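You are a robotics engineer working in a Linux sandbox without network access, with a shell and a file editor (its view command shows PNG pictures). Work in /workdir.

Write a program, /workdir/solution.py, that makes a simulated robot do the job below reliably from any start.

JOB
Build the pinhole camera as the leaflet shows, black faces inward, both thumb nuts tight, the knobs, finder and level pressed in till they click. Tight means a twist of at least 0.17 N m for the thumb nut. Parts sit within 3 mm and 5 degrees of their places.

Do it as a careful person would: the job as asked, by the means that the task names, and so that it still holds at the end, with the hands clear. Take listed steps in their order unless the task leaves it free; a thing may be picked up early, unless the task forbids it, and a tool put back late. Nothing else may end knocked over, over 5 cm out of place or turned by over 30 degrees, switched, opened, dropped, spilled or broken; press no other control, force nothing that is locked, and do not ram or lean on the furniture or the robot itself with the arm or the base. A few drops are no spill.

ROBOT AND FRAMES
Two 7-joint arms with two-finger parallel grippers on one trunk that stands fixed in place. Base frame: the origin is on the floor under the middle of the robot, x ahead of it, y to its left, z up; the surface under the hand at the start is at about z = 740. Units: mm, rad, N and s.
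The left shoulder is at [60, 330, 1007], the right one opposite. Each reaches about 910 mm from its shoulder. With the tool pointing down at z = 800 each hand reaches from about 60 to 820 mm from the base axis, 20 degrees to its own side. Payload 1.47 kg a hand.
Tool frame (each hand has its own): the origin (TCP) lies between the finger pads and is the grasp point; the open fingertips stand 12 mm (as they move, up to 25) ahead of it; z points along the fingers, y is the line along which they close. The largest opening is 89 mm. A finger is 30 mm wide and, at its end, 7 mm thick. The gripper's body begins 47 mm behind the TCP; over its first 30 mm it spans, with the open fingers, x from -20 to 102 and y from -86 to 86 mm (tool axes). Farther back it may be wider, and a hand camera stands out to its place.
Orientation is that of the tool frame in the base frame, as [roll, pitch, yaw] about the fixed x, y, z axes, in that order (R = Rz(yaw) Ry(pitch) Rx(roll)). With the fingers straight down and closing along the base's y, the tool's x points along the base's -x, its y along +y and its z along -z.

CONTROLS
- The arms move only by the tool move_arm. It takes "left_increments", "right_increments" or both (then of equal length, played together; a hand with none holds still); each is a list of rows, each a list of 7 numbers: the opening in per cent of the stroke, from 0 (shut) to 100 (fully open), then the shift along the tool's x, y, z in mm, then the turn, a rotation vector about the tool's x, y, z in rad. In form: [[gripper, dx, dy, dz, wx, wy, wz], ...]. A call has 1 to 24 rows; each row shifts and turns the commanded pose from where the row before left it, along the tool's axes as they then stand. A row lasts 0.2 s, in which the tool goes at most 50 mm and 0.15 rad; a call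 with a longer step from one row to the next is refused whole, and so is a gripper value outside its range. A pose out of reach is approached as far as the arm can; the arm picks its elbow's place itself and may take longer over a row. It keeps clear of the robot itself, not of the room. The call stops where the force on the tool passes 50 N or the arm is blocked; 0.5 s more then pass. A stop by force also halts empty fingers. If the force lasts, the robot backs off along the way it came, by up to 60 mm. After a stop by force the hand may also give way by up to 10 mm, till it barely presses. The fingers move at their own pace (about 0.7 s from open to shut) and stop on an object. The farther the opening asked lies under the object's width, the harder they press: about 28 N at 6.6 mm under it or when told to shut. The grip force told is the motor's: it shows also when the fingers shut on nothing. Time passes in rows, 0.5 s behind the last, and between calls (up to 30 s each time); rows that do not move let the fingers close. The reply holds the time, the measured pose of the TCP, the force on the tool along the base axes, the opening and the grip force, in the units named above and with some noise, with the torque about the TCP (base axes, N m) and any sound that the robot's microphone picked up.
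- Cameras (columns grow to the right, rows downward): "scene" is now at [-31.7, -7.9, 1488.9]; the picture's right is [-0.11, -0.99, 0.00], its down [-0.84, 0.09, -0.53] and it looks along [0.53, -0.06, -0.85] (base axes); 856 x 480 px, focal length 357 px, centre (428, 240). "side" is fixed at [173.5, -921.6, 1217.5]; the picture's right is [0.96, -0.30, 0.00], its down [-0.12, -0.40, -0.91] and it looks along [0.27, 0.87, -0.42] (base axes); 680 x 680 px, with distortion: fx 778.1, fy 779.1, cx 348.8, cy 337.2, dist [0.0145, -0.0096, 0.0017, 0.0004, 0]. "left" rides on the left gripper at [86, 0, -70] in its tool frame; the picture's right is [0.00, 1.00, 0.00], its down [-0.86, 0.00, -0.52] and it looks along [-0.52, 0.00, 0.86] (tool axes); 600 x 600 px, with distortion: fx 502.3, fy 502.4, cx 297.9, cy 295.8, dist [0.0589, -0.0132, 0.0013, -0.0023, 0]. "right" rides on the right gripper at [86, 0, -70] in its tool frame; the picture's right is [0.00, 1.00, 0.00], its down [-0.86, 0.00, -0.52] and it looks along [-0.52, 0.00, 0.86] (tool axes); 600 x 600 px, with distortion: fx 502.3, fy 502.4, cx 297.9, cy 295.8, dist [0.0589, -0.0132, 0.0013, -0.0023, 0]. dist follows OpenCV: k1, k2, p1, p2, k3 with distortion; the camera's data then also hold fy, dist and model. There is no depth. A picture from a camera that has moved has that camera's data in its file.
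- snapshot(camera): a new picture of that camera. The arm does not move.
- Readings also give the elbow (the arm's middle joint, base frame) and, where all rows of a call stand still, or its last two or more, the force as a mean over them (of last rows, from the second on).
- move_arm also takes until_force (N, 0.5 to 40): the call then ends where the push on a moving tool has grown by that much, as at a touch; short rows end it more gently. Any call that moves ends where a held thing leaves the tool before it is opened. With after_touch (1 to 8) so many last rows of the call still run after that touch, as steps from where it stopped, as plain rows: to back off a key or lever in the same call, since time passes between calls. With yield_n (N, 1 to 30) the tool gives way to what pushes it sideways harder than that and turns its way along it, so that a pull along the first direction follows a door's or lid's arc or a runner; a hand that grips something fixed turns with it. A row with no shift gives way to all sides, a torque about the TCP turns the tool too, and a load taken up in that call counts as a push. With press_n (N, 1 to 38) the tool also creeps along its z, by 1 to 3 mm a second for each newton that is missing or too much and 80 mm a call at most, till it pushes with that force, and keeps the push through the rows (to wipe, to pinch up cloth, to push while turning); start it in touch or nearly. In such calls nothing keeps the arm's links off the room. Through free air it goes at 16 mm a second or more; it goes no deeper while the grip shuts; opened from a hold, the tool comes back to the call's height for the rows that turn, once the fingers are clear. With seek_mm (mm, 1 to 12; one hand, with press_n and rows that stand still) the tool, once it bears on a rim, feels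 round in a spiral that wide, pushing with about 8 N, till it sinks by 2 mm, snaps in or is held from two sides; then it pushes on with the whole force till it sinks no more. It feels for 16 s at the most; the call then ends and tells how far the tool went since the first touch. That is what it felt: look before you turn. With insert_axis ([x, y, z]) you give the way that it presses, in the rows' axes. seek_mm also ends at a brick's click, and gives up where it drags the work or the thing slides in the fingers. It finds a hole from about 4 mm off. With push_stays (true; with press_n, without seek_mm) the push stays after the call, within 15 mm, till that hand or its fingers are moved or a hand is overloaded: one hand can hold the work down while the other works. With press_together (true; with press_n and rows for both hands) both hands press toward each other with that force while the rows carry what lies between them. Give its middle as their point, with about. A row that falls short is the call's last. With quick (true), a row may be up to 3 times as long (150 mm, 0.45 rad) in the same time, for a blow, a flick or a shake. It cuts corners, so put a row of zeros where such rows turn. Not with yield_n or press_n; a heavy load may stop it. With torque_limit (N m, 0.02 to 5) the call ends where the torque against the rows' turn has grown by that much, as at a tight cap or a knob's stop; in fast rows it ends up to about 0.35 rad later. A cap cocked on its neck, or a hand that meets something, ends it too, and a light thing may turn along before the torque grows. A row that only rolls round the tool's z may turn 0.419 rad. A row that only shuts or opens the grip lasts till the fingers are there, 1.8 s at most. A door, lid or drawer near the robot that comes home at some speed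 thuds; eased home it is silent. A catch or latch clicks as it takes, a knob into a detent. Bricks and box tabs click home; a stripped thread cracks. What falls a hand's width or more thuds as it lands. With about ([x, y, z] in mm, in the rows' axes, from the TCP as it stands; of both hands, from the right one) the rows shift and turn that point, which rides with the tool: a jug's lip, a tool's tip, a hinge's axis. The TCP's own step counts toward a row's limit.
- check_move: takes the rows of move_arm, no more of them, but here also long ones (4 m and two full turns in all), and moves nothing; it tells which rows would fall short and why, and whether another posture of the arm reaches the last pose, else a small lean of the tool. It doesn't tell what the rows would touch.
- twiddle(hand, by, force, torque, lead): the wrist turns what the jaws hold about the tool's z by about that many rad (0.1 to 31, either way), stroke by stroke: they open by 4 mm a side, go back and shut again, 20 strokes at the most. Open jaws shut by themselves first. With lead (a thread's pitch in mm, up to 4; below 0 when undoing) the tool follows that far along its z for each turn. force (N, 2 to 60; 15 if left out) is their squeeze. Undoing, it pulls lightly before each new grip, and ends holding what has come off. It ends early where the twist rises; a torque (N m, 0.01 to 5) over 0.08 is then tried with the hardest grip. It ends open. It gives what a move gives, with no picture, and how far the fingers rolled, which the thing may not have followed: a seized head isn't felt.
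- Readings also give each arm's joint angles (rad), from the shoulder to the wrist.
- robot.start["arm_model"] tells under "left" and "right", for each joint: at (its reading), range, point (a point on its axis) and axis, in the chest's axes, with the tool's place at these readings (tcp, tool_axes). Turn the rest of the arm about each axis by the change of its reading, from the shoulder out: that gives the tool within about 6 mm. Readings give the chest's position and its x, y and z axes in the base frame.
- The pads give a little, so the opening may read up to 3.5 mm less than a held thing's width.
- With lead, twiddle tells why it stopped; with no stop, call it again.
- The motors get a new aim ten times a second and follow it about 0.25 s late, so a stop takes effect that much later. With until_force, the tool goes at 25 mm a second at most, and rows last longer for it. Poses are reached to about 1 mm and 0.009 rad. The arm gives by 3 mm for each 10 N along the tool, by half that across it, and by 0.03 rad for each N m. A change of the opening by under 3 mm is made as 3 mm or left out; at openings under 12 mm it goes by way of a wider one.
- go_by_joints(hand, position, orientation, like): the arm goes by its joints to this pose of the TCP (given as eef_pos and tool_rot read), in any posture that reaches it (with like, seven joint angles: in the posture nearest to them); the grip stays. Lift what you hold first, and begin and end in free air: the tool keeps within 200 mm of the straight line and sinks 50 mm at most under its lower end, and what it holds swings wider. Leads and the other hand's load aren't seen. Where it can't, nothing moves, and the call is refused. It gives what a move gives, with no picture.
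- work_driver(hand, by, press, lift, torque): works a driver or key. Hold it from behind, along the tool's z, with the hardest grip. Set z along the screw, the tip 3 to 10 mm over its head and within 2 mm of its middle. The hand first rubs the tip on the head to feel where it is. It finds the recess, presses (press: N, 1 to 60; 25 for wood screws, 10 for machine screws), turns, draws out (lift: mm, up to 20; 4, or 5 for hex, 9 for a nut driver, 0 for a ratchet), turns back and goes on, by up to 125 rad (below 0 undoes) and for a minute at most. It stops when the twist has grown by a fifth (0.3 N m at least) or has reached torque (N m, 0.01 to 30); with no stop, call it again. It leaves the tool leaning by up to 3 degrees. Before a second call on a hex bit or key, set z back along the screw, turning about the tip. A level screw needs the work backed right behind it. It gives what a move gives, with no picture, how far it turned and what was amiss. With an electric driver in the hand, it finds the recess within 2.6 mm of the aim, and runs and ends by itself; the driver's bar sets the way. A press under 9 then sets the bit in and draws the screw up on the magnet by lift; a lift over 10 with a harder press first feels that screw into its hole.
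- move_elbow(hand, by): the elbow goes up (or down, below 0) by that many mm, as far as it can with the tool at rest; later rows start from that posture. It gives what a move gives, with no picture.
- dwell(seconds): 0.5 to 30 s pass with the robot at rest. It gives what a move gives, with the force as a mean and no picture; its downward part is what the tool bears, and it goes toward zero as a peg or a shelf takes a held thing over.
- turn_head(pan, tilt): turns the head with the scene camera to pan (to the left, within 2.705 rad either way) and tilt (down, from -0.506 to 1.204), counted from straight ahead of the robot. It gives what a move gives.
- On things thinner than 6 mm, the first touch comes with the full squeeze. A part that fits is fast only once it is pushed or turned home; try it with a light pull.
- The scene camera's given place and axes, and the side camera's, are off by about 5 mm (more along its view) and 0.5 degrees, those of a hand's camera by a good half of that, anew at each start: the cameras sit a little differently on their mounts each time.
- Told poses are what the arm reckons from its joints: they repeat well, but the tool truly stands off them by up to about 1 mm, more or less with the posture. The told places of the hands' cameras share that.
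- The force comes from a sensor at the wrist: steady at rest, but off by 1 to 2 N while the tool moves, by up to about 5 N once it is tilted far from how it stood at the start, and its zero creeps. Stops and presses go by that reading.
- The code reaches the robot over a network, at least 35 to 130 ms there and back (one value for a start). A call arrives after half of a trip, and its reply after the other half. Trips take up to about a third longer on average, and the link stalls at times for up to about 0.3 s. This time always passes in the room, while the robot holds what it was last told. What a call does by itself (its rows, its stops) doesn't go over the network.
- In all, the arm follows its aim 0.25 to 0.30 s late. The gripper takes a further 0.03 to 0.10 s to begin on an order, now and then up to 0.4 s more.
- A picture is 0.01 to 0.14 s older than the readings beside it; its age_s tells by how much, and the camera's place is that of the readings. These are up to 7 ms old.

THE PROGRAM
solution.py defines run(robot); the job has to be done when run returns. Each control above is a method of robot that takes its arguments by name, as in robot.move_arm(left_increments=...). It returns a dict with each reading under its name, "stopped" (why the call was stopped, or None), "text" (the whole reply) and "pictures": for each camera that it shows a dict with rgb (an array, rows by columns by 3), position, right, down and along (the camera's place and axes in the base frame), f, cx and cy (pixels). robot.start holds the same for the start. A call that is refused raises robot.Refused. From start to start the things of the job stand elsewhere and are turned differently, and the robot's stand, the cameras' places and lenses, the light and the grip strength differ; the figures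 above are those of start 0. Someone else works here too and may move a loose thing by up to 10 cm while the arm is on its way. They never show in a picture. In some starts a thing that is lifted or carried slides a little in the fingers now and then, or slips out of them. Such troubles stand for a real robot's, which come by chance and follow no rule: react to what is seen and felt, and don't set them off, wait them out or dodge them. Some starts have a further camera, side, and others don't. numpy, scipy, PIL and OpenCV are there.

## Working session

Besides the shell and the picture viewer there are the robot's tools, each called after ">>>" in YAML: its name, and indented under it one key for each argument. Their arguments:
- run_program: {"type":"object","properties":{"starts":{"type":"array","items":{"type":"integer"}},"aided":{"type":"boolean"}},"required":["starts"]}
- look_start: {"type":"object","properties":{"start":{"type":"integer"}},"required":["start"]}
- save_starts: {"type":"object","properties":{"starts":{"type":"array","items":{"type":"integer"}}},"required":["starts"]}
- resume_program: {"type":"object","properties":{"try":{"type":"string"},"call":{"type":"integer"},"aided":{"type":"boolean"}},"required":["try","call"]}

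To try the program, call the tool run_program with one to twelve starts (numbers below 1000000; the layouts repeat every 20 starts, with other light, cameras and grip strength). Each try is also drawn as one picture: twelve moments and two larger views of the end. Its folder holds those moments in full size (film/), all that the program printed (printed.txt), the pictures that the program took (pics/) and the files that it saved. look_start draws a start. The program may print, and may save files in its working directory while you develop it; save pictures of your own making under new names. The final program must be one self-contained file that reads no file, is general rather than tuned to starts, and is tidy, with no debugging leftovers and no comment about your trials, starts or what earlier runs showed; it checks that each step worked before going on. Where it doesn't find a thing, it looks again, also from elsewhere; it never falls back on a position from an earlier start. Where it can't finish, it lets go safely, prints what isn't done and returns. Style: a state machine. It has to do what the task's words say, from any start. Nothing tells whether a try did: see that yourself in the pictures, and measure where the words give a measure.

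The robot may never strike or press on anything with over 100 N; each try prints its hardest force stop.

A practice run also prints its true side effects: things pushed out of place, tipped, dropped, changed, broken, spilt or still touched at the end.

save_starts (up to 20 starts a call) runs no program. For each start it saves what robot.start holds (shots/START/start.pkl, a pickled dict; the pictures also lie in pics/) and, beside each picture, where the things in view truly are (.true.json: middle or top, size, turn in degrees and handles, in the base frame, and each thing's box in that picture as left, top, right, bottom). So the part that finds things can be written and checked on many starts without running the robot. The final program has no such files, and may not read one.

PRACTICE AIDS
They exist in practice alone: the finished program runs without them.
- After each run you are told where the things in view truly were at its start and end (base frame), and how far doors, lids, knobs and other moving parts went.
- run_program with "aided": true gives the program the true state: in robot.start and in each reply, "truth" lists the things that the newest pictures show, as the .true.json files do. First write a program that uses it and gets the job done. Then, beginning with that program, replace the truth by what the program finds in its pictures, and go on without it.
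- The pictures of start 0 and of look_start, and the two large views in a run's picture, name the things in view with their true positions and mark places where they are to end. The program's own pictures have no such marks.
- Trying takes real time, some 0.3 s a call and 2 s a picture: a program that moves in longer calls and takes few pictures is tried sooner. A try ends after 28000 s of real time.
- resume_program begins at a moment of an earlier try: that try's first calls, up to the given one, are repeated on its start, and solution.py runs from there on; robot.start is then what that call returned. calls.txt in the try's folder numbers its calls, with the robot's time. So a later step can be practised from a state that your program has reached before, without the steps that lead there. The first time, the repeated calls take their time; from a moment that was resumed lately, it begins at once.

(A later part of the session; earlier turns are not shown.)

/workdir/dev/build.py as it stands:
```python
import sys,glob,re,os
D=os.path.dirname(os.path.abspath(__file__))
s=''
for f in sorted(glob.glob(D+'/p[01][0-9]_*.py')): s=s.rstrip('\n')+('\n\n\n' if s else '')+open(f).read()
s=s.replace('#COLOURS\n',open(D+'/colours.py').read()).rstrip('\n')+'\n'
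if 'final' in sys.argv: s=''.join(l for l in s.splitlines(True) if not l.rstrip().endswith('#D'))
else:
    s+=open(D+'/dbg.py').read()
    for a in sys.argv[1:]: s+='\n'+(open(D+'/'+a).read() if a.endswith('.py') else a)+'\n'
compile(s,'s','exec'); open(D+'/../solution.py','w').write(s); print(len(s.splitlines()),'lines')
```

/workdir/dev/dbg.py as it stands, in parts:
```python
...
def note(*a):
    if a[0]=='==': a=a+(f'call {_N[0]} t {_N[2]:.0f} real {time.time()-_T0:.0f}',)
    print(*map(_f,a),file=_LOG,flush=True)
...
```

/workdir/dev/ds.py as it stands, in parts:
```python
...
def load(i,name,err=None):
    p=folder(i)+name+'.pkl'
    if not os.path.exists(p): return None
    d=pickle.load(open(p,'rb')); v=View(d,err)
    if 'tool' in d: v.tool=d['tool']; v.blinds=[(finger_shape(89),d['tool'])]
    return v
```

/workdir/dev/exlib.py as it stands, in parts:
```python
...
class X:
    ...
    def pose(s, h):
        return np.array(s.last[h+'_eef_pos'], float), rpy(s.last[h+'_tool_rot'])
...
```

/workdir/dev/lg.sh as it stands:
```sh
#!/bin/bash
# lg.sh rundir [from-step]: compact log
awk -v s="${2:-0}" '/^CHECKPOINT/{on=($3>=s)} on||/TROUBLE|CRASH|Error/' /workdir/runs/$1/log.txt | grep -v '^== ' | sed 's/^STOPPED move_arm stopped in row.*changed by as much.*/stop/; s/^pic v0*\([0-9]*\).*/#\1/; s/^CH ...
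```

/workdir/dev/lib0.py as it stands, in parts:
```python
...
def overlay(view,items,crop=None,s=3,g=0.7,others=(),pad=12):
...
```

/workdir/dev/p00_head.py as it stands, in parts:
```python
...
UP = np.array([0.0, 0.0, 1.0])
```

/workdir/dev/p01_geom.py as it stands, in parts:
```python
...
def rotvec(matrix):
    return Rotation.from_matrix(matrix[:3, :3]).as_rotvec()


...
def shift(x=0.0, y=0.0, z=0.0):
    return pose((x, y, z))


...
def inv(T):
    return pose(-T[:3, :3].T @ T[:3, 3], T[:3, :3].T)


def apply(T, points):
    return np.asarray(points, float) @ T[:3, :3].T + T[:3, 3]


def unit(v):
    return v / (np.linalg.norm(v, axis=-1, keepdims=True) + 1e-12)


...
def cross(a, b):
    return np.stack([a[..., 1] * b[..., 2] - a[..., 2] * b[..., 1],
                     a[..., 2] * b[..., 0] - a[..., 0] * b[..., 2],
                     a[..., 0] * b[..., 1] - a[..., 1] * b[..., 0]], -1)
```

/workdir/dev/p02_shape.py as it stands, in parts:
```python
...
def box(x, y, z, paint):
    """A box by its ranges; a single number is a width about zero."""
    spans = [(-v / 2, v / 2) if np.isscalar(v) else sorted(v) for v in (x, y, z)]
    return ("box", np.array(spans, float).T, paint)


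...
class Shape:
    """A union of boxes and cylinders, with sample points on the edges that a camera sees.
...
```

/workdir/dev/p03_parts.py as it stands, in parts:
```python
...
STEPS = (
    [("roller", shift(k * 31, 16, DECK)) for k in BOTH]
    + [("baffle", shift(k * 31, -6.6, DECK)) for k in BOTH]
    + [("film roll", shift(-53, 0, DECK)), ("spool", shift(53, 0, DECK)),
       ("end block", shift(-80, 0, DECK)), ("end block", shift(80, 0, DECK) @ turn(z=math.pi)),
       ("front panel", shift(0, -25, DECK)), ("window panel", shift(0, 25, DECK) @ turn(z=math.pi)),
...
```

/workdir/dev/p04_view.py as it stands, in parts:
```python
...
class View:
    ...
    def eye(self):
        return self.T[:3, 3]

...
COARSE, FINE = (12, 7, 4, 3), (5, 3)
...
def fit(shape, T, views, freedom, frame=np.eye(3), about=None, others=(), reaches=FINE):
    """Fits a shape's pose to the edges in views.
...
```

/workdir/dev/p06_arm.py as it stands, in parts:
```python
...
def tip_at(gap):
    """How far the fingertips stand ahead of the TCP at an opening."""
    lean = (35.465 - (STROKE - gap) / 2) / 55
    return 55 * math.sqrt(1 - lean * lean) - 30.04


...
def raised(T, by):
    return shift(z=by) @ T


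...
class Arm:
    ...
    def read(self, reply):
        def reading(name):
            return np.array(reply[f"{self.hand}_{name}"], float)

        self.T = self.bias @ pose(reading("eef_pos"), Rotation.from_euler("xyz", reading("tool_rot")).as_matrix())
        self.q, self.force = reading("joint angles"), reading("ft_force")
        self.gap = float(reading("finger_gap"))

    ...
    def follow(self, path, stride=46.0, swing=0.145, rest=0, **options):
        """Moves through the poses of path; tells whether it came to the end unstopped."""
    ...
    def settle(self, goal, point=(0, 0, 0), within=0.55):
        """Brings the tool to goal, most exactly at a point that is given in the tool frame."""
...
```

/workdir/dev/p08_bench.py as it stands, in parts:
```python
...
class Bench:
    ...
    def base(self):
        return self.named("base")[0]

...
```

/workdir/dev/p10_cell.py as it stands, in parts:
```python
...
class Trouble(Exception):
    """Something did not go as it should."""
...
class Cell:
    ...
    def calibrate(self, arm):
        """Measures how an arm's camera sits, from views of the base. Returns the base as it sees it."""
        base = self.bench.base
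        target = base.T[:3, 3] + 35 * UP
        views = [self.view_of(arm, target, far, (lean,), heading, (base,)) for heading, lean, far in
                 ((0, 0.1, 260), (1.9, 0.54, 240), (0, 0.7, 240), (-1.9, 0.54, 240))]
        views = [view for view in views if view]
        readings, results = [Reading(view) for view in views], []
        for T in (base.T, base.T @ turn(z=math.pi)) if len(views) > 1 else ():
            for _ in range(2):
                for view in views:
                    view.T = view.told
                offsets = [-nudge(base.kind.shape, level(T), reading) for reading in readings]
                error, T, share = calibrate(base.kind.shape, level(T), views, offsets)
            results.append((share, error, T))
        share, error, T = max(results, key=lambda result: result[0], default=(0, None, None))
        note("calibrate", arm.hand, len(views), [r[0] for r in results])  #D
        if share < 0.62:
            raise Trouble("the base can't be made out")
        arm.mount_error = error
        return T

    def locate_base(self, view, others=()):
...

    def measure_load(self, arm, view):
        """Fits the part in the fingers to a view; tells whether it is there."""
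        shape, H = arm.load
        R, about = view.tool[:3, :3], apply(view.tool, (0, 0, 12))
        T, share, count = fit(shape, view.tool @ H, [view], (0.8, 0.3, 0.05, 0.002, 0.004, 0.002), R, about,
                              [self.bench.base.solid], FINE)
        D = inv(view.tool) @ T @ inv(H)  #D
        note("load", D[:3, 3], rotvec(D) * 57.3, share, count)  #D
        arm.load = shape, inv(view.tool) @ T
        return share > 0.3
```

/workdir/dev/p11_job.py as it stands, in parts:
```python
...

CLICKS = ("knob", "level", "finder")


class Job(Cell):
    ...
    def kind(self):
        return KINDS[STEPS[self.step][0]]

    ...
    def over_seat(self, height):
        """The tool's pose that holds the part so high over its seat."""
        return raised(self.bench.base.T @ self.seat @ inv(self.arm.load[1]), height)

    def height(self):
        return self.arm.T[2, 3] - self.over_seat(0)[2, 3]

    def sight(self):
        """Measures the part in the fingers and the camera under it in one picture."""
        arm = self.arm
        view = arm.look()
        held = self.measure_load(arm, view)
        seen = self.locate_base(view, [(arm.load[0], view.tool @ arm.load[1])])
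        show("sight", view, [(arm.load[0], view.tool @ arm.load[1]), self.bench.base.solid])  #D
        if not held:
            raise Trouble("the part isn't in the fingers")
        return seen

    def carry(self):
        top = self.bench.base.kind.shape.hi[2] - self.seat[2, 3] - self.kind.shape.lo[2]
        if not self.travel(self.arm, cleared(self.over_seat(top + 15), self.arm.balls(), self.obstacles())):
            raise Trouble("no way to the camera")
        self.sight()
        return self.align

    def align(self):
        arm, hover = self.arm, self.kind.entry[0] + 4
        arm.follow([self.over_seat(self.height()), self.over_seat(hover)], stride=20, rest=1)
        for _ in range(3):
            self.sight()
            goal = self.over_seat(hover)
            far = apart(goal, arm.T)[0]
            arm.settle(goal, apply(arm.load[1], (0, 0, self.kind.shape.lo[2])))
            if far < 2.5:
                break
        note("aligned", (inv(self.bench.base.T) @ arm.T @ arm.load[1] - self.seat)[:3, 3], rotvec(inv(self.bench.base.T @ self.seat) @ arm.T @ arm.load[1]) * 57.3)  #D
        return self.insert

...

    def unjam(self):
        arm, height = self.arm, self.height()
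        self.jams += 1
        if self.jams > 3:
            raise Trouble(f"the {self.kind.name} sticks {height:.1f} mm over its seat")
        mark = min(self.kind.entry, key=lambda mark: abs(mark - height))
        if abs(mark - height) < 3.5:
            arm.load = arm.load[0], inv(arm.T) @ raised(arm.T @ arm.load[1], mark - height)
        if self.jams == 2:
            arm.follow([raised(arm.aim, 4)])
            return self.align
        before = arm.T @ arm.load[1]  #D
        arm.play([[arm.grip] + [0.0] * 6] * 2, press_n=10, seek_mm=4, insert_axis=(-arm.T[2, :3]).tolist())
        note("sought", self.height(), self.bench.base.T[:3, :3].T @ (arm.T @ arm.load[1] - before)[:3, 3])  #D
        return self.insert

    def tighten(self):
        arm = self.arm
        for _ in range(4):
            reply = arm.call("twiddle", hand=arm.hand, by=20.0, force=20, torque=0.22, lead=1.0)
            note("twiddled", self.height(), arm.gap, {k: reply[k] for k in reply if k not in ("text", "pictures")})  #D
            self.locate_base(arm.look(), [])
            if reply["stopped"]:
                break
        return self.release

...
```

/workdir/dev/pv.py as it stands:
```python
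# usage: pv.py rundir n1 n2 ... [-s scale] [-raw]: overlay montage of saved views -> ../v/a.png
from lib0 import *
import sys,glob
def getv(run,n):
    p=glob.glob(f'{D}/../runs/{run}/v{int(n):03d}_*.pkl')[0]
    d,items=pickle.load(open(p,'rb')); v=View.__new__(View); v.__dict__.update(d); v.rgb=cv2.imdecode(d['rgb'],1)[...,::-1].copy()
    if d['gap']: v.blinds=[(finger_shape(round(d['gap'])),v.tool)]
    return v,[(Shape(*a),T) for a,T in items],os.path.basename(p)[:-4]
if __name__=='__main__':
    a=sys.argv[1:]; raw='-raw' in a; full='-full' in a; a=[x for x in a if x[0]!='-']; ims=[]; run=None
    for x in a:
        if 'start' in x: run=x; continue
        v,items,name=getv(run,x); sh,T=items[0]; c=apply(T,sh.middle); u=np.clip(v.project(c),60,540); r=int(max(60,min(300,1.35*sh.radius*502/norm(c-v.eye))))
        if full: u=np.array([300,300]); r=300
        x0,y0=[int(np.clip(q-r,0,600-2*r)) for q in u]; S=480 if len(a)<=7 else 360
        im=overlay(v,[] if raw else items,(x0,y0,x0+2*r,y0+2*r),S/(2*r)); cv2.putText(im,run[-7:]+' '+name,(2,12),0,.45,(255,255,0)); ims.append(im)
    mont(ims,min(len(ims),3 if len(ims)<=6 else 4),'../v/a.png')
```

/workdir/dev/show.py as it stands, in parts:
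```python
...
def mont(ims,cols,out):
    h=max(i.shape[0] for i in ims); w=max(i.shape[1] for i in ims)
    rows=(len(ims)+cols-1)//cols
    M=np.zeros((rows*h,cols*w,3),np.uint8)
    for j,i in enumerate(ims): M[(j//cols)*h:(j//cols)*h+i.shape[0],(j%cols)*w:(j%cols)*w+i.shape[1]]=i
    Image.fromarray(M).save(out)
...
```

View /workdir/v/a.png

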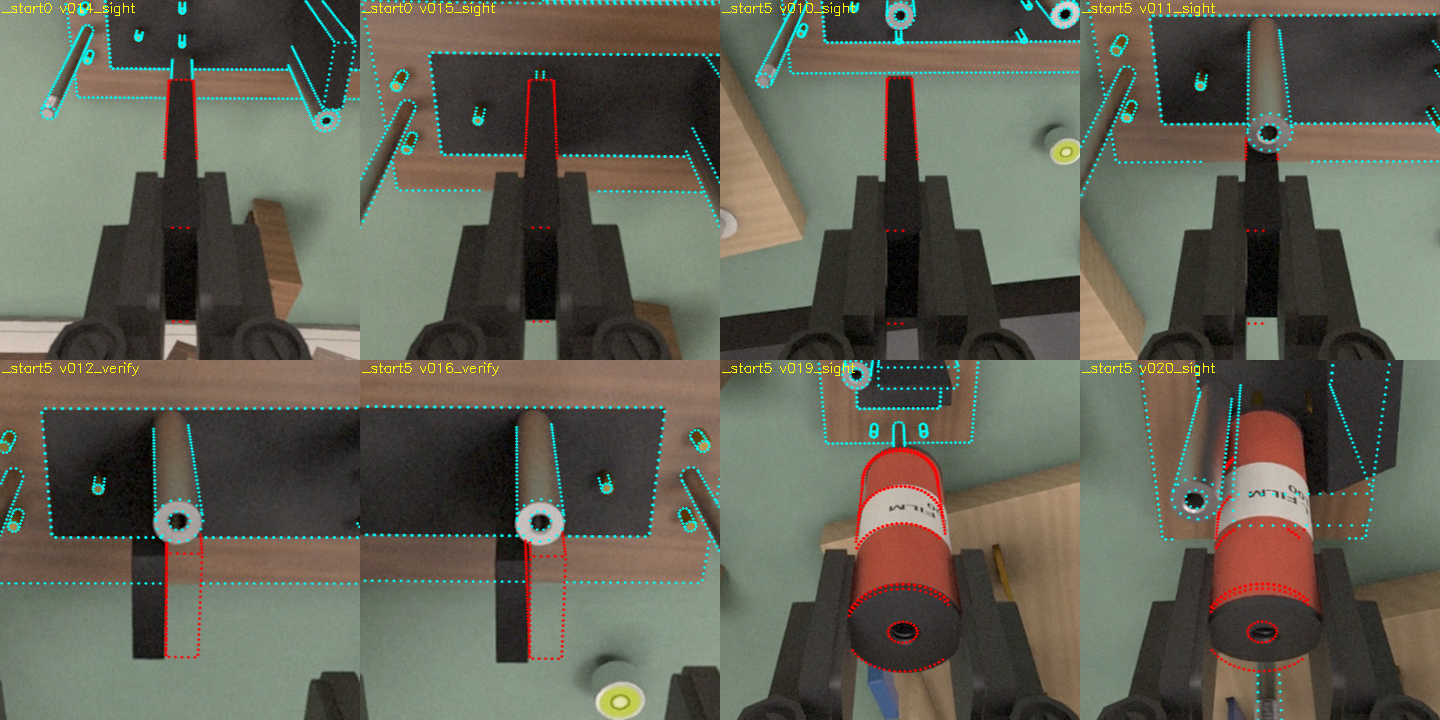

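```bash
cd /workdir/dev; cat > g1.py <<'E'
from pv import *
for run in ('015_start0','015_start5'):
    d=pickle.load(open(f'../runs/{run}/ck02.pkl','rb'))
    for a in d['arms']: print(run,a['hand'],'bias',a['bias'][:3,3],'mount',a['mount_error'][:3,3],np.degrees(rotvec(a['mount_error'])))
for run,ns in (('015_start0',(1,2,3,9,10,13,14)),('015_start5',(1,2,3,5,6,9,10,13,14,17,18,19))):
    for n in ns:
        v,items,name=getv(run,n); sh,T=items[0]
        others=items[1:] if 'sight' in name else [(Shape([box(300,300,(0,22 if sh.hi[1]>14 else -9),'pine')],step=99),shift(*T[:2,3],740))]
        U,q,c=fit(sh,T,[v],(3,3,3,.002,.002,.002),v.tool[:3,:3],others=others,reaches=(10,7,5,3))
        print(run,name,v.tool[:3,:3].T@(U-T)[:3,3],round(q,2),c,'in tool',(inv(v.tool)@U)[:3,3])
E
python g1.py; grep -A3 "153.7" ../runs/015_start5/log.txt | head -1 | cut -c1-1200
```

```text
015_start0 left bias [ 0.43 -0.69  0.23] mount [0.8  2.55 1.2 ] [ 0.04  0.05 -0.08]
015_start0 right bias [-0.43  0.69  0.75] mount [-1.52  0.59  3.2 ] [ 0.2   0.29 -0.29]
015_start5 left bias [ 0.13  0.01 -0.04] mount [-2.11 -1.42 -1.92] [ 0.23 -0.28  0.21]
015_start5 right bias [-0.13 -0.01  0.71] mount [-1.54  1.4  -0.51] [-0.16  0.15 -0.2 ]
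015_start0 v001_approach [-0.22 -0.02  0.32] 0.62 142 in tool [ -1.    -0.91 112.91]
015_start0 v002_sight [ 0.78  0.02 -0.96] 0.56 68 in tool [ 1.39  0.42 66.58]
015_start0 v003_sight [ 0.27 -0.01 -0.35] 0.79 67 in tool [ 0.92  0.39 67.17]
015_start0 v009_approach [ 2.31 -0.14 -2.7 ] 0.7 121 in tool [  2.78   1.28 113.03]
015_start0 v010_sight [ 0.11  0.01 -0.15] 0.87 68 in tool [-0.26  0.39 72.18]
015_start0 v013_approach [ 1.96  0.05 -2.62] 0.73 122 in tool [  3.81  -0.35 115.06]
015_start0 v014_sight [ 0.15 -0.01 -0.17] 0.89 71 in tool [ 1.94  0.46 72.25]
015_start5 v001_approach [-0.4  -0.02  0.71] 0.63 143 in tool [  0.21  -0.65 113.57]
015_start5 v002_sight [ 0.39  0.07 -0.46] 0.7 66 in tool [ 0.54  0.7  67.64]
015_start5 v003_sight [ 0.18 -0.   -0.21] 0.78 66 in tool [ 0.36  0.73 67.89]
015_start5 v005_approach [-0.41  0.03  0.66] 0.61 143 in tool [  0.31  -0.35 113.88]
015_start5 v006_sight [ 0.15  0.02 -0.14] 0.77 66 in tool [ 0.42  0.67 67.76]
015_start5 v009_approach [ 2.53 -0.19 -3.1 ] 0.79 126 in tool [  3.44   2.34 114.49]
015_start5 v010_sight [ 2.21 -0.02 -3.24] 0.79 106 in tool [ 3.52  1.43 69.51]
015_start5 v013_approach [ 2.72 -0.18 -3.12] 0.75 121 in tool [  1.25   1.94 115.89]
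015_start5 v014_sight [-1.23  0.05 -0.07] 0.91 68 in tool [-2.01  1.55 72.49]
015_start5 v017_inspect [ 1.96 -0.11 -2.8 ] 0.71 419 in tool [-35.81   4.06 152.52]
015_start5 v018_approach [ 0.43  0.04 -1.  ] 0.7 431 in tool [  7.75   3.32 113.07]
015_start5 v019_sight [ 1.12  0.94 -1.36] 0.63 373 in tool [ 8.28  1.9  67.65]
TEXT time: 153.7 / left_eef_pos: [426.8, 143.4, 828.1] / left_tool_rot: [-3.134, 0.002, -0.17] / left_ft_force: [0.2, 0.1, 0.2] / left_mean force: [-1.37, 0.17, 7.0] / left_moment: [0.03, 0.01, 0.0] / left_finger_gap: 7.9 / left_gripper_force: 27.9 / left_joint angles: [-0.456, 0.068, 0.927, 2.438, -0.098, 0.668, 0.377] / left_elbow: [125.1, 314.9, 1297.0] / right_eef_pos: [441.6, -389.3, 1176.0] / right_tool_rot: [3.141, -0.546, 0.004] / right_ft_force: [0.1, 0.1, -0.2] / right_mean force: [0.12, 0.09, -0.17] / right_moment: [-0.01, 0.0, 0.0] / right_finger_gap: 53.3 / right_gripper_force: 0.1 / right_joint angles: [0.691, -0.871, -0.522, 2.22, -0.548, 1.185, 0.295] / right_elbow: [-73.0, -474.1, 1229.9] / left joints allow a turn about the tool's z of: [4.014, -2.618] / the left tool went since the first touch: [2.0, 2.5, -14.2] / chest position: [0.2, 0.0, 1007.0] / chest axes: [[1.0, 0.0, -0.0001], [0.0, 1.0, 0.0], [0.0001, 0.0, 1.
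```

```bash
cd /workdir/dev; python - <<'E'
import json
for x in json.load(open('../shots/3/pics/000_scene.true.json'))['things']: print(x)
E
python pv.py 015_start0 9 13 015_start5 9 10 13 14
```

```text
{'name': 'camera base', 'centre': [493.0, -31.0, 790.0], 'size': [180.0, 80.0, 101.0], 'yaw': -133.0, 'tilt': 0, 'foot_top_z': [740.0, 841.0], 'box': [391, 207, 469, 282]}
{'name': 'end block', 'centre': [740.0, 126.0, 775.0], 'size': [20.0, 66.0, 70.0], 'yaw': -1.0, 'tilt': 0, 'foot_top_z': [740.0, 810.0], 'box': [356, 159, 381, 183]}
{'name': 'light baffle', 'centre': [480.0, 385.0, 778.0], 'size': [8.0, 29.0, 68.0], 'yaw': 0.0, 'tilt': 0, 'foot_top_z': [744.0, 812.0], 'box': [236, 242, 258, 258]}
{'name': 'film roller', 'centre': [480.0, -310.0, 790.0], 'size': [10.0, 10.0, 64.0], 'yaw': -90.0, 'tilt': 0, 'foot_top_z': [758.0, 822.0], 'box': [544, 229, 555, 249]}
{'name': 'end block', 'centre': [335.0, -179.0, 775.0], 'size': [20.0, 66.0, 70.0], 'yaw': -2.0, 'tilt': 0, 'foot_top_z': [740.0, 810.0], 'box': [484, 288, 521, 312]}
{'name': 'light baffle', 'centre': [480.0, 305.0, 778.0], 'size': [8.0, 29.0, 68.0], 'yaw': 0.0, 'tilt': 0, 'foot_top_z': [744.0, 812.0], 'box': [272, 241, 293, 257]}
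{'name': 'film roller', 'centre': [480.0, -370.0, 790.0], 'size': [10.0, 10.0, 64.0], 'yaw': -90.0, 'tilt': 0, 'foot_top_z': [758.0, 822.0], 'box': [568, 228, 581, 248]}
{'name': 'film roll', 'centre': [677.0, 47.0, 772.0], 'size': [25.0, 25.0, 65.0], 'yaw': 128.0, 'tilt': 0, 'foot_top_z': [740.0, 805.0], 'box': [391, 176, 402, 200]}
{'name': 'empty spool', 'centre': [480.0, 195.0, 794.0], 'size': [25.0, 25.0, 65.0], 'yaw': -90.0, 'tilt': 0, 'foot_top_z': [762.0, 827.0], 'box': [321, 233, 338, 258]}
{'name': 'front panel', 'centre': [622.0, 471.0, 775.0], 'size': [149.0, 18.0, 70.0], 'yaw': 19.0, 'tilt': 0, 'foot_top_z': [740.0, 809.0], 'box': [219, 178, 238, 238]}
{'name': 'window panel', 'centre': [635.0, 340.0, 779.0], 'size': [149.0, 6.0, 70.0], 'yaw': -90.0, 'tilt': 0, 'foot_top_z': [744.0, 813.0], 'box': [246, 190, 312, 208]}
{'name': 'pinhole plate', 'centre': [559.0, 195.0, 778.0], 'size': [30.0, 3.0, 69.0], 'yaw': -90.0, 'tilt': 1, 'foot_top_z': [744.0, 813.0], 'box': [326, 213, 343, 228]}
{'name': 'sliding shutter', 'centre': [634.0, 195.0, 792.0], 'size': [30.0, 8.0, 96.0], 'yaw': -90.0, 'tilt': 2, 'foot_top_z': [744.0, 840.0], 'box': [327, 182, 345, 205]}
{'name': 'top plate', 'centre': [622.0, -275.0, 772.0], 'size': [180.0, 56.0, 8.0], 'yaw': -90.0, 'tilt': 0, 'foot_top_z': [768.0, 776.0], 'box': [485, 190, 559, 210]}
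{'name': 'thumb nut', 'centre': [597.0, 102.0, 747.0], 'size': [25.0, 25.0, 14.0], 'yaw': -139.0, 'tilt': 0, 'foot_top_z': [740.0, 754.0], 'box': [370, 213, 380, 223]}
{'name': 'thumb nut', 'centre': [404.0, -191.0, 747.0], 'size': [25.0, 25.0, 14.0], 'yaw': 102.0, 'tilt': 0, 'foot_top_z': [740.0, 754.0], 'box': [495, 273, 506, 284]}
```

View /workdir/v/a.png

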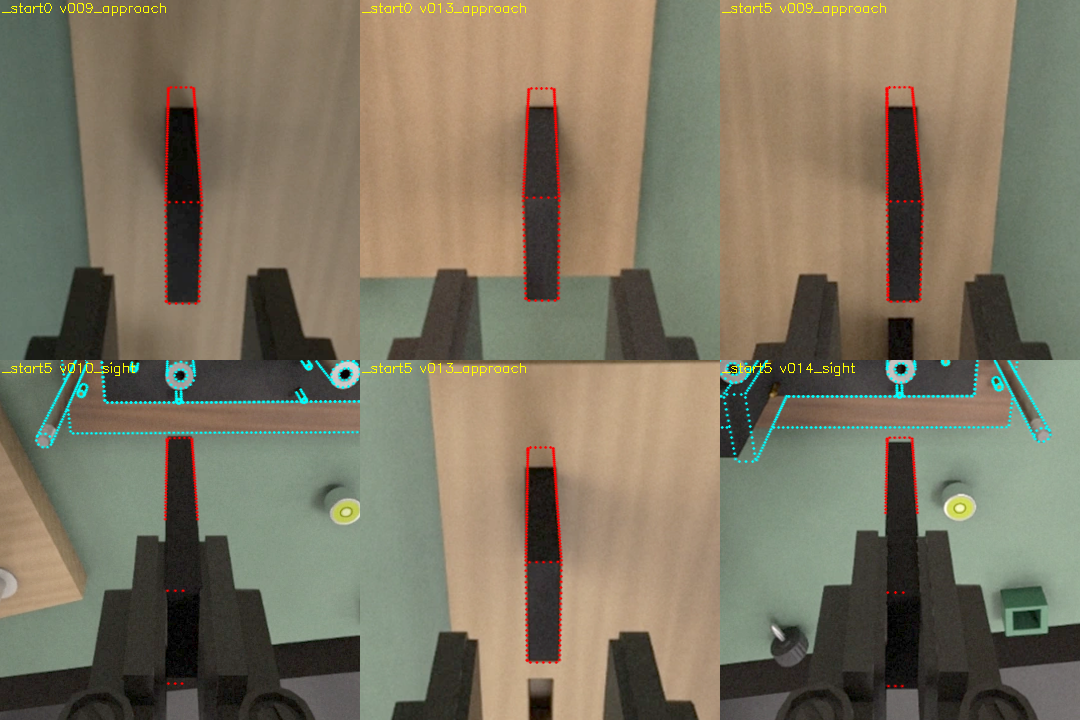

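```bash
cd /workdir/dev; cat > g2.py <<'E'
from pv import *
ims=[]
for run,ns in (('015_start0',(2,6,10,14)),('015_start5',(2,6,10,14,19))):
    for n in ns:
        v,items,name=getv(run,n); gap={2:10.4,6:10.4,10:8,14:8,19:24.5}[n]; tip=tip_at(gap); v.blinds=[]
        sh=Shape([box(24,gap+14,(tip-13,tip),'black')],step=1.0)
        U,q,c=fit(sh,v.tool,[v],(1,2,1,0,0,0),v.tool[:3,:3],reaches=COARSE)
        print(run,name,(inv(v.tool)@U)[:3,3],round(q,2),c)
        if n in(10,19): ims.append(overlay(v,[(sh,U)],(200,300,400,500),2.5))
mont(ims,3,'../v/a.png')
E
python g2.py
```

```text
015_start0 v002_sight [ 0.73  0.4  -0.43] 0.28 146
015_start0 v006_sight [ 1.45  0.39 -1.63] 0.25 146
015_start0 v010_sight [ 1.09  0.42 -0.89] 0.25 140
015_start0 v014_sight [ 1.6   0.51 -0.85] 0.26 140
015_start5 v002_sight [ 1.35  0.64 -0.63] 0.26 146
015_start5 v006_sight [ 1.29  0.7  -0.64] 0.26 146
015_start5 v010_sight [ 0.81  1.47 -0.92] 0.27 140
015_start5 v014_sight [ 0.74  1.47 -0.83] 0.27 140
015_start5 v019_sight [ 2.13  1.38 -1.68] 0.19 188
```

View /workdir/v/a.png

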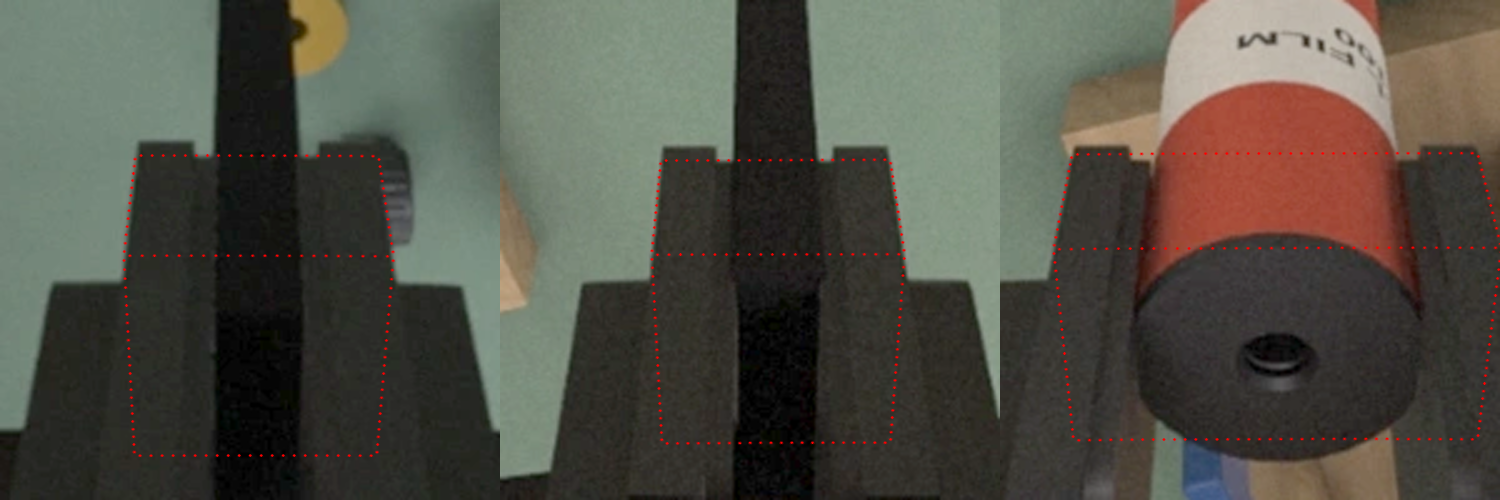

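```bash
cd /workdir/dev; python - <<'E'
s=open('p10_cell.py').read()
s=s.replace('''        base = self.bench.base
        target = base.T[:3, 3] + 35 * UP
''','''        base, arm.grip = self.bench.base, 0.0
        target = base.T[:3, 3] + 35 * UP
''')
s=s.replace('''        arm.mount_error = error
        return T
''','''        for view in views:
            view.T, view.blinds = arm.mount @ error, []
        tips = Shape([box(30, 14, (tip_at(0) - 14, tip_at(0)), "black")], step=1)
        aside = fit(tips, np.eye(4), views, (1, 2, 1, 0, 0, 0), reaches=COARSE)[0][1, 3]
        note("fingers", arm.gap, fit(tips, np.eye(4), views, (1, 2, 1, 0, 0, 0), reaches=COARSE)[0][:3, 3], error[:3, 3], T[2, 3])  #D
        arm.mount_error, arm.grip = inv(arm.mount) @ shift(y=-aside) @ arm.mount @ error, 100.0
        return T
''')
a=s.index('    def measure_load(')
s=s[:a]+'''    def measure_load(self, arm, view, loose=False):
        """Fits the part in the fingers to a view, allowing that it has slid; returns the support."""
        shape, H = arm.load
        axes, about, others = view.tool[:3, :3], apply(view.tool, (0, 0, 12)), [self.bench.base.solid]
        T, share, count = fit(shape, view.tool @ H, [view], (0.8, 0.1, 0.05, 0.002, 0.004, 0.002), axes, about, others)
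        D = inv(view.tool) @ T @ inv(H)  #D
        note("load", D[:3, 3], rotvec(D) * 57.3, share, count)  #D
        slid, better, _ = max(
            (fit(shape, raised(view.tool @ H, -drop), [view], (2, 0.1, 2, 0.002, 0.04, 0.002), axes, about, others,
                 COARSE[1:]) for drop in (0, 3, 7)), key=lambda result: result[1])
        D = inv(view.tool) @ slid @ inv(H)  #D
        note("loose", D[:3, 3], rotvec(D) * 57.3, better)  #D
        if loose and better > share + 0.04:
            T, share = slid, better
        arm.load = shape, inv(view.tool) @ T
        return share


'''
open('p10_cell.py','w').write(s)
s=open('p11_job.py').read()
s=s.replace('''    def sight(self):''','''    def sight(self, loose=False):''').replace("held = self.measure_load(arm, view)","self.measure_load(arm, view, loose)")
s=s.replace('''        if not held:
            raise Trouble("the part isn't in the fingers")
''','')
s=s.replace('''        self.sight()
        return self.align''','''        self.sight(True)
        return self.align''')
a=s.index('    def unjam('); b=s.index('    def tighten(')
s=s[:a]+'''    def unjam(self):
        """Lifts a part that has met a rim and tries again: first after a new look, then a little aside."""
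        arm, height = self.arm, self.height()
        if self.jams == len(ASIDE):
            raise Trouble(f"the {self.kind.name} sticks {height:.1f} mm over its seat")
        mark = min(self.kind.entry, key=lambda mark: abs(mark - height))
        if abs(mark - height) < 5:
            arm.load, height = (arm.load[0], inv(arm.T) @ raised(arm.T @ arm.load[1], mark - height)), mark
        arm.follow([raised(arm.aim, 3)], rest=1)
        if self.jams % 4 == 0:
            self.sight()
        across = unit(arm.T[:3, 1] * (1, 1, 0))
        aside = ASIDE[self.jams] @ np.array([cross(across, UP), across])
        arm.settle(pose(aside) @ self.over_seat(height + 3), self.foot())
        self.jams += 1
        note("retry", self.jams, (inv(self.bench.base.T) @ arm.T @ arm.load[1] - self.seat)[:3, 3])  #D
        return self.insert

'''+s[b:]
s=s.replace('''arm.settle(goal, apply(arm.load[1], (0, 0, self.kind.shape.lo[2])))''','arm.settle(goal, self.foot())')
s=s.replace('''    def height(self):''','''    def foot(self):
        """The held part's lowest point in the tool frame."""
        return apply(inv(self.over_seat(0)) @ self.bench.base.T @ STEPS[self.step][1], (0, 0, self.kind.shape.lo[2]))

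    def height(self):''')
s=s.replace('''CLICKS = ("knob", "level", "finder")
''','''CLICKS = ("knob", "level", "finder")
ASIDE = np.array([(0, 0), (1, 0), (-1, 0), (0, 1), (0, -1), (2, 0), (-2, 0), (1, 1), (-1, -1), (1, -1), (-1, 1)])
''')
open('p11_job.py','w').write(s)
E
python build.py
```

```text
2046 lines
```

>>> run_program:
  starts: [0,5,3]

```text
start 0: the program ran to its end; ended at 448 s after 339 calls; force stops 0; side effects: pc back is still touched; picture: runs/016_start0/film.png
truly, at the start (base frame, mm): camera base middle [430.0, -100.0, 790.0], turned -90.0 degrees; end block middle [330.0, -160.0, 775.0], turned 109.0 degrees; light baffle middle [441.0, 315.0, 778.0], turned -13.0 degrees; film roller middle [356.0, -448.0, 790.0], turned -91.0 degrees; end block middle [587.0, -80.0, 775.0], turned 77.0 degrees; light baffle middle [424.0, 237.0, 778.0], turned -13.0 degrees; film roller middle [354.0, -508.0, 790.0], turned -91.0 degrees; film roll middle [256.0, 193.0, 772.0], turned -66.0 degrees; empty spool middle [399.0, 130.0, 794.0], turned -103.0 degrees; front panel middle [509.0, 254.0, 779.0], turned -103.0 degrees; window panel middle [583.0, 237.0, 779.0], turned -103.0 degrees; pinhole plate middle [476.0, 112.0, 778.0], turned -103.0 degrees; sliding shutter middle [549.0, 96.0, 792.0], turned -103.0 degrees; top plate middle [498.0, -416.0, 772.0], turned -91.0 degrees; thumb nut middle [501.0, 12.0, 747.0], turned -26.0 degrees; thumb nut middle [351.0, -80.0, 747.0], turned 151.0 degrees
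truly, at the end (base frame, mm): camera base middle [429.0, -99.0, 790.0], turned -90.0 degrees; end block middle [429.0, -179.0, 789.0], turned -88.0 degrees; light baffle middle [423.0, -130.0, 788.0], turned -91.0 degrees; film roller middle [445.0, -68.0, 786.0], turned -68.0 degrees; end block middle [428.0, -19.0, 789.0], turned 92.0 degrees; light baffle middle [423.0, -68.0, 788.0], turned -90.0 degrees; film roller middle [445.0, -130.0, 786.0], turned -23.0 degrees; film roll middle [429.0, -46.0, 786.0], turned -31.0 degrees; empty spool middle [430.0, -152.0, 786.0], turned -121.0 degrees; front panel middle [404.0, -99.0, 789.0], turned -90.0 degrees; window panel middle [453.0, -91.0, 824.0], turned 90.0 degrees; pinhole plate middle [476.0, 113.0, 778.0], turned -102.0 degrees; sliding shutter middle [548.0, 97.0, 792.0], turned -102.0 degrees; top plate middle [498.0, -416.0, 772.0], turned -91.0 degrees; thumb nut middle [501.0, 12.0, 747.0], turned -26.0 degrees; thumb nut middle [351.0, -80.0, 747.0], turned 151.0 degrees
Trouble: the window panel sticks 34.0 mm over its seat

start 5: the program ran to its end; ended at 24 s after 19 calls; force stops 0; side effects: none; picture: runs/016_start5/film.png
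truly, at the start (base frame, mm): camera base middle [426.0, 107.0, 790.0], turned -100.0 degrees; end block middle [597.0, 249.0, 775.0], turned 34.0 degrees; light baffle middle [292.0, 460.0, 778.0], turned 7.0 degrees; film roller middle [455.0, -175.0, 790.0], turned -89.0 degrees; end block middle [534.0, 119.0, 775.0], turned -97.0 degrees; light baffle middle [301.0, 381.0, 778.0], turned 7.0 degrees; film roller middle [457.0, -235.0, 790.0], turned -89.0 degrees; film roll middle [612.0, 73.0, 772.0], turned 7.0 degrees; empty spool middle [314.0, 272.0, 794.0], turned -83.0 degrees; front panel middle [377.0, 425.0, 779.0], turned -83.0 degrees; window panel middle [451.0, 434.0, 779.0], turned -83.0 degrees; pinhole plate middle [393.0, 281.0, 778.0], turned -83.0 degrees; sliding shutter middle [467.0, 290.0, 792.0], turned -83.0 degrees; top plate middle [597.0, -136.0, 772.0], turned -89.0 degrees; thumb nut middle [297.0, -149.0, 747.0], turned -148.0 degrees; thumb nut middle [319.0, -319.0, 747.0], turned 85.0 degrees
truly, at the end (base frame, mm): camera base middle [426.0, 107.0, 790.0], turned -100.0 degrees; end block middle [597.0, 249.0, 775.0], turned 34.0 degrees; light baffle middle [292.0, 460.0, 778.0], turned 7.0 degrees; film roller middle [455.0, -175.0, 790.0], turned -89.0 degrees; end block middle [534.0, 119.0, 775.0], turned -97.0 degrees; light baffle middle [301.0, 381.0, 778.0], turned 7.0 degrees; film roller middle [457.0, -235.0, 790.0], turned -89.0 degrees; film roll middle [612.0, 73.0, 772.0], turned 7.0 degrees; empty spool middle [314.0, 272.0, 794.0], turned -83.0 degrees; front panel middle [377.0, 425.0, 779.0], turned -83.0 degrees; window panel middle [451.0, 434.0, 779.0], turned -83.0 degrees; pinhole plate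 middle [393.0, 281.0, 778.0], turned -83.0 degrees; sliding shutter middle [467.0, 290.0, 792.0], turned -83.0 degrees; top plate middle [597.0, -136.0, 772.0], turned -89.0 degrees; thumb nut middle [297.0, -149.0, 747.0], turned -148.0 degrees; thumb nut middle [319.0, -319.0, 747.0], turned 85.0 degrees
Trouble: the base isn't found

start 3: the program ran to its end; ended at 205 s after 153 calls; force stops 0; side effects: pc baffle1 is still touched; picture: runs/016_start3/film.png
truly, at the start (base frame, mm): camera base middle [493.0, -31.0, 790.0], turned -133.0 degrees; end block middle [740.0, 126.0, 775.0], turned -1.0 degrees; light baffle middle [480.0, 385.0, 778.0], turned 0.0 degrees; film roller middle [480.0, -310.0, 790.0], turned -90.0 degrees; end block middle [335.0, -179.0, 775.0], turned -2.0 degrees; light baffle middle [480.0, 305.0, 778.0], turned 0.0 degrees; film roller middle [480.0, -370.0, 790.0], turned -90.0 degrees; film roll middle [677.0, 47.0, 772.0], turned 128.0 degrees; empty spool middle [480.0, 195.0, 794.0], turned -90.0 degrees; front panel middle [622.0, 471.0, 775.0], turned 19.0 degrees; window panel middle [635.0, 340.0, 779.0], turned -90.0 degrees; pinhole plate middle [559.0, 195.0, 778.0], turned -90.0 degrees; sliding shutter middle [634.0, 195.0, 792.0], turned -90.0 degrees; top plate middle [622.0, -275.0, 772.0], turned -90.0 degrees; thumb nut middle [597.0, 102.0, 747.0], turned -139.0 degrees; thumb nut middle [404.0, -191.0, 747.0], turned 102.0 degrees
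truly, at the end (base frame, mm): camera base middle [495.0, -30.0, 790.0], turned -133.0 degrees; end block middle [740.0, 126.0, 775.0], turned -1.0 degrees; light baffle middle [480.0, 385.0, 778.0], turned 0.0 degrees; film roller middle [527.0, -18.0, 786.0], turned -80.0 degrees; end block middle [335.0, -179.0, 775.0], turned -2.0 degrees; light baffle middle [511.0, -2.0, 802.0], turned 47.0 degrees; film roller middle [485.0, -63.0, 786.0], turned -57.0 degrees; film roll middle [677.0, 47.0, 772.0], turned 128.0 degrees; empty spool middle [480.0, 195.0, 794.0], turned -90.0 degrees; front panel middle [622.0, 471.0, 775.0], turned 19.0 degrees; window panel middle [635.0, 340.0, 779.0], turned -90.0 degrees; pinhole plate middle [560.0, 195.0, 778.0], turned -90.0 degrees; sliding shutter middle [634.0, 195.0, 792.0], turned -90.0 degrees; top plate middle [622.0, -275.0, 772.0], turned -90.0 degrees; thumb nut middle [597.0, 102.0, 747.0], turned -139.0 degrees; thumb nut middle [404.0, -191.0, 747.0], turned 102.0 degrees
Trouble: the baffle sticks 13.8 mm over its seat
```

```bash
cd /workdir/dev; grep fingers ../runs/016*/log.txt | cut -c9-; ./lg.sh 016_start3 2 120 | cut -c1-2000;  ./lg.sh 016_start0 2 120 | sed 's/|base [^|]*//g; s/|#[0-9]*//g' | cut -c1-900; ls ../runs/016_start0/*.pkl | tail -8
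```

```text
016_start0/log.txt:fingers 0.00 [0.6 -0.5 -1.8] [0.3 2.8 0.8] 740.14
016_start0/log.txt:fingers 0.00 [-1.2 -0.2 0.3] [-1.4 0.7 3.3] 739.33
016_start3/log.txt:fingers 0.00 [0.3 0.9 -2.5] [0.3 0.4 -1.4] 739.99
016_start3/log.txt:fingers 0.00 [-0.0 0.1 -1.2] [0.7 2.9 -0.8] 739.56
|CK step 2 baffle call 87|plan baffle left 2.45 tip [0.0 0.0 47.5] tilts 0.00 0.00 gap 24 early 0.00|approach baffle moved [0.4 -0.5 0.0] 0.14 zz 1.00 merit 1.67 0.94 0.73 -1.41|#9|gap 8.00 8 [0.0 0.1 0.3]|load [1.0 0.3 0.0] [-0.3 -0.1 0.1] 0.42 70|loose [0.8 0.4 0.4] [-0.4 -0.1 0.1] 0.69|base [0.6 0.6 0.0] 0.22 0.75|#10|load [-0.0 0.1 0.0] [-0.1 -0.0 0.0] 0.45 36|loose [-0.9 0.1 6.8] [-0.1 -4.6 0.0] 0.53|base [0.1 0.6 0.0] -0.03 0.73|#11|aligned [0.1 -0.1 18.5] [0.1 -0.2 -0.2]|stop|lowered 13.48 [-0.2 0.2 0.6]|load [0.6 0.0 0.0] [-0.0 0.1 0.0] 0.63 25|loose [0.3 0.0 0.2] [-0.0 0.3 0.0] 0.69|base [-0.2 -0.0 0.0] -0.01 0.73|#12|retry 1 [-0.5 0.2 17.0]|stop|lowered 14.10 [-0.3 0.4 0.9]|retry 2 [-0.2 -0.8 17.2]|stop|lowered 13.90 [-0.1 0.0 0.6]|retry 3 [0.4 1.4 16.7]|stop|lowered 14.10 [0.0 -0.1 0.0]|retry 4 [0.9 0.2 16.8]|stop|lowered 14.10 [-0.2 0.0 0.6]|load [-0.2 -0.0 -0.0] [0.0 0.0 -0.0] 0.85 11|loose [0.3 0.0 -0.5] [-0.0 0.3 0.0] 0.88|base [0.1 0.0 0.0] 0.03 0.73|#13|retry 5 [-0.4 0.1 16.8]|stop|lowered 13.90 [-0.4 0.0 0.6]|retry 6 [0.4 -2.0 17.3]|stop|lowered 13.70 [-0.4 0.2 0.5]|retry 7 [0.5 2.2 17.1]|stop|lowered 14.30 [-0.3 0.0 0.5]|retry 8 [0.6 -0.5 17.1]|stop|lowered 13.90 [-0.3 -0.1 0.5]|load [0.2 0.0 -0.0] [-0.0 -0.1 0.0] 0.87 15|loose [0.7 0.0 -0.4] [-0.0 -0.1 0.0] 0.89|base [0.0 0.2 0.0] -0.02 0.71|#14|retry 9 [-0.7 1.1 17.0]|stop|lowered 14.20 [-0.5 0.0 0.5]|retry 10 [-0.9 -1.6 16.7]|stop|lowered 14.00 [-0.3 -0.1 0.6]|retry 11 [1.3 0.8 17.1]|stop|lowered 13.80 [-0.2 0.2 0.3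]|TROUBLE the baffle sticks 13.8 mm over its seat|
|CK step 2 baffle call 89|plan baffle right 2.50 tip [0.0 0.0 47.5] tilts 0.00 0.00 gap 24 early 0.00|approach baffle moved [0.2 1.2 0.0] 0.07 zz 1.00 merit 1.65 0.92 0.73 -1.65|gap 8.10 8 [0.4 0.7 0.2]|load [-0.2 0.3 0.0] [-0.2 -0.2 0.1] 0.80 68|loose [1.6 0.3 -0.7] [-0.2 -1.5 0.1] 0.86|load [0.0 0.1 -0.0] [-0.0 0.0 0.0] 0.69 11|loose [0.3 0.1 -0.2] [-0.0 0.2 0.0] 0.70|aligned [-0.2 -0.3 18.3] [0.0 0.0 -0.0]|stop|lowered 1.48 [0.4 0.5 0.8]|verify [-0.1 0.5 0.4] [0.2 -0.2 -0.3] 0.87 67
CK step 3 baffle call 108|plan baffle left 2.57 tip [0.0 0.0 47.5] tilts 0.00 0.00 gap 24 early 0.00|approach baffle moved [-1.0 0.8 0.0] 0.15 zz 1.00 merit 1.61 0.92 0.70 -1.53|gap 8.10 8 [1.1 -0.7 0.0]|load [0.9 0.3 0.0] [-0.3 0.0 0.1] 0.76 71|loose [0.8 0.3 0.1] [-0.3 0.1 0.1] 0.76|load [-0.0 0.0 -0.0] [-0.0 0.1 0.0] 0.23 71|loose [-0.3 0.0 0.1] [-0.0 0.3 0.0] 0.24|aligned [-0.0 0.2 17.8] [0.0 -0.1 -0.2]|lowered -0.50 [-0.2 0.2 2.7]|verify [-0.1 0.8 1.0] [0.5 0.1 0.1] 0.32 147
CK step 4 film roll call 129|inspect film roll moved [-0.6 2.0 -0.0] 10.62 zz 1.00 merit 1.52 0.80 0.72 -1.02|plan film roll left 1.80 tip [-7.0 0.0 44.0] tilts 0.82 0.00 gap 41 early 0.00|approach film roll moved [-0.0 -0.1 0.0] 1.26 zz 1.00 merit 1.48 0.79 0.69 -1.04|gap 24.10 25 [-0.2 -0.1 0.2]|load [0.4 0.4 -0.0] [-0.3 0.2 0.1] 0.56 344|loose [1.4 0.5 -1.2] [-0.2 -0.3 0.1] 0.62|load [-0.0 0.1 0.0] [0.0 -0.4 0.0] 0.64 129|loose [-0.1 0.1 0.0] [0.0 -0.9 0.0] 0.67|aligned [0.0 -0.1 13.8] [-0.1 0.1 0.2]|stop|lowered 1.07 [-0.3 -0.6 0.8]|verify [-0.3 0.3 2.4] [0.1 1.3 -0.0] 0.75 215
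CK step 5 spool call 154|plan spool left 4.08 tip [3.1 0.0 53.4] tilts 15.00 15.00 gap 41 early 1.50|approach spool moved [-1.9 1.0 0.0] 11.76 zz 1.00 merit 1.72 0.96 0.75 -1.30|plan spool left 4.10 tip [3.1 0.0 53.4] tilts 15.11 15.00 gap 41 early 1.50|approach spool moved [0.1 -0.1 -0.0] 0.24 zz 1.00 merit 1.73 0.96 0.77 -1.12|gap 24.10 25 [-0.2 -0.5 0.4]|load [1.4 0.2 -0.0] [-0.1 0.3 -0.0] 0.58 232|loose [2.6 0.3 -0.7] [-0.1 -0.2 -0.0] 0.64|load [0.1 0.2 -0.0] [0.1 -0.1 0.0] 0.71 202|loose [0.5 0.2 -0.3] [0.1 -0.3 0.0] 0.72|aligned [0.3 0.4 14.1] [-0.1 0.2 0.2]|lowered 1.21 [-0.3 -0.8 0.2]|verify [-0.1 0.4 0.7] [-0.0 -0.0 0.0] 0.84 209
CK step 6 end block call 182|inspect end block moved [-0.9 0.1 0.0] 0.65 zz 1.00 merit 1.70 0.81 0.89 -1.02|plan end block right 1.65 tip [0.0 0.0 51.5] tilts 0.34 0.00 gap 82 early 0.00|approach end block moved [0.1 0.1 0.0] 0.28 zz 1.00 merit 1.80 0.89 0.91 -0.92|gap 66.00 66 [0.6 0.9 -0.1]|load [-0.2 0.3 0.0] [-0.1 0.0 -0.1] 0.73 173|loose [-0.2 0.3 0.0] [-0.1 0.0 -0.1] 0.74|load [0.1 0.1 -0.0] [-0.1 0.0 -0.1] 0.78 174|loose [0.4 0.2 -0.3] [-0.1 -0.2 -0.1] 0.82|aligned [0.2 0.2 91.1] [-0.2 -0.1 -0.2]|lowered -0.07 [-0.6 0.5 2.9]|verify [-0.4 0.4 -0.3] [-0.1 0.8 -0.3] 0.73 207
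CK step 7 end block call 209|inspect end block moved [-0.6 0.1 -0.0] 0.17 zz 1.00 merit 1.65 0.81 0.84 -0.97|plan end block right 1.81 tip [0.0 0.0 51.5] tilts 0.42 0.00 gap 82 early 0.00|approach end block moved [-0.5 0.4 0.0] 0.41 zz 1.00 merit 1.54 0.87 0.67 -1.30|gap 66.00 66 [0.7 1.1 -0.1]|load [-0.6 0.4 -0.1] [-0.4 0.8 -0.1] 0.53 603|loose [-0.1 0.5 -0.6] [-0.3 0.8 0.1] 0.60|load [-0.0 0.0 0.0] [-0.0 0.1 0.0] 0.61 603|loose [0.0 0.0 -0.0] [-0.0 0.1 0.0] 0.61|aligned [-0.3 0.5 91.0] [0.2 0.1 -0.2]|stop|lowered 0.65 [0.7 0.9 -0.1]|verify [0.2 0.2 0.3] [-0.0 -0.4 0.1] 0.43 595
CK step 8 front panel call 235|inspect front panel moved [-1.5 0.3 0.0] 0.54 zz 1.00 merit 1.37 0.67 0.71 -0.96|plan front panel left 1.65 tip [0.0 0.0 49.0] tilts 0.49 0.00 gap 34 early 0.00|approach front panel moved [-0.6 1.1 0.0] 0.19 zz 1.00 merit 1.28 0.53 0.75 -0.70|gap 17.90 18 [1.3 -0.8 0.1]|load [0.8 0.8 -0.0] [0.3 0.0 0.0] 0.52 346|loose [1.1 0.8 -0.2] [0.3 -0.2 0.0] 0.53|load [0.1 0.1 -0.0] [0.2 -0.1 -0.1] 0.55 344|loose [0.8 0.1 -0.7] [0.3 0.2 -0.1] 0.60|aligned [-0.1 0.5 74.3] [-0.0 0.0 -0.2]|lowered -0.25 [-0.4 -0.2 2.1]|verify [-0.1 0.5 0.7] [0.7 -0.2 -0.3] 0.72 551
CK step 9 window panel call 264|inspect window panel moved [-2.6 1.1 0.0] 0.60 zz 1.00 merit 1.55 0.67 0.88 -0.91|plan window panel left 1.74 tip [0.0 0.0 49.0] tilts 0.52 0.00 gap 22 early 0.00|approach window panel moved [-1.2 -7.4 0.0] 0.25 zz 1.00 merit 0.97 0.42 0.88 0.16|plan window panel left 1.73 tip [0.0 0.0 49.0] tilts 0.49 0.00 gap 22 early 0.00|approach window panel moved [1.8 7.3 -0.0] 0.11 zz 1.00 merit 1.48 0.99 0.95 0.37|plan window panel left 1.73 tip [0.0 0.0 49.0] tilts 0.50 0.00 gap 22 early 0.00|approach window panel moved [-0.0 0.2 0.0] 0.15 zz 1.00 merit 1.55 0.88 0.95 0.06|gap 6.00 6 [0.1 -0.3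 0.4]|load [0.5 0.5 -0.0] [0.1 0.1 0.1] 0.72 91|loose [1.0 0.5 -1.0] [0.1 -0.3 0.1] 0.78|load [-0.0 0.2 -0.0] [0.0 0.0 -0.2] 0.92 92|loose [0.1 0.2 -0.5] [0.0 -0.0 -0.2] 0.94|aligned [-0.0 -0.5 73.6] [0.2 0.2 0.1]|stop|lowered 69.95 [-0.2 -0.4 -0.3]|load [-0.2 0.1 0.0] [0.0 -
../runs/016_start0/v043_approach.pkl
../runs/016_start0/v044_approach.pkl
../runs/016_start0/v045_approach.pkl
../runs/016_start0/v046_sight.pkl
../runs/016_start0/v047_sight.pkl
../runs/016_start0/v048_sight.pkl
../runs/016_start0/v049_sight.pkl
../runs/016_start0/v050_sight.pkl
```

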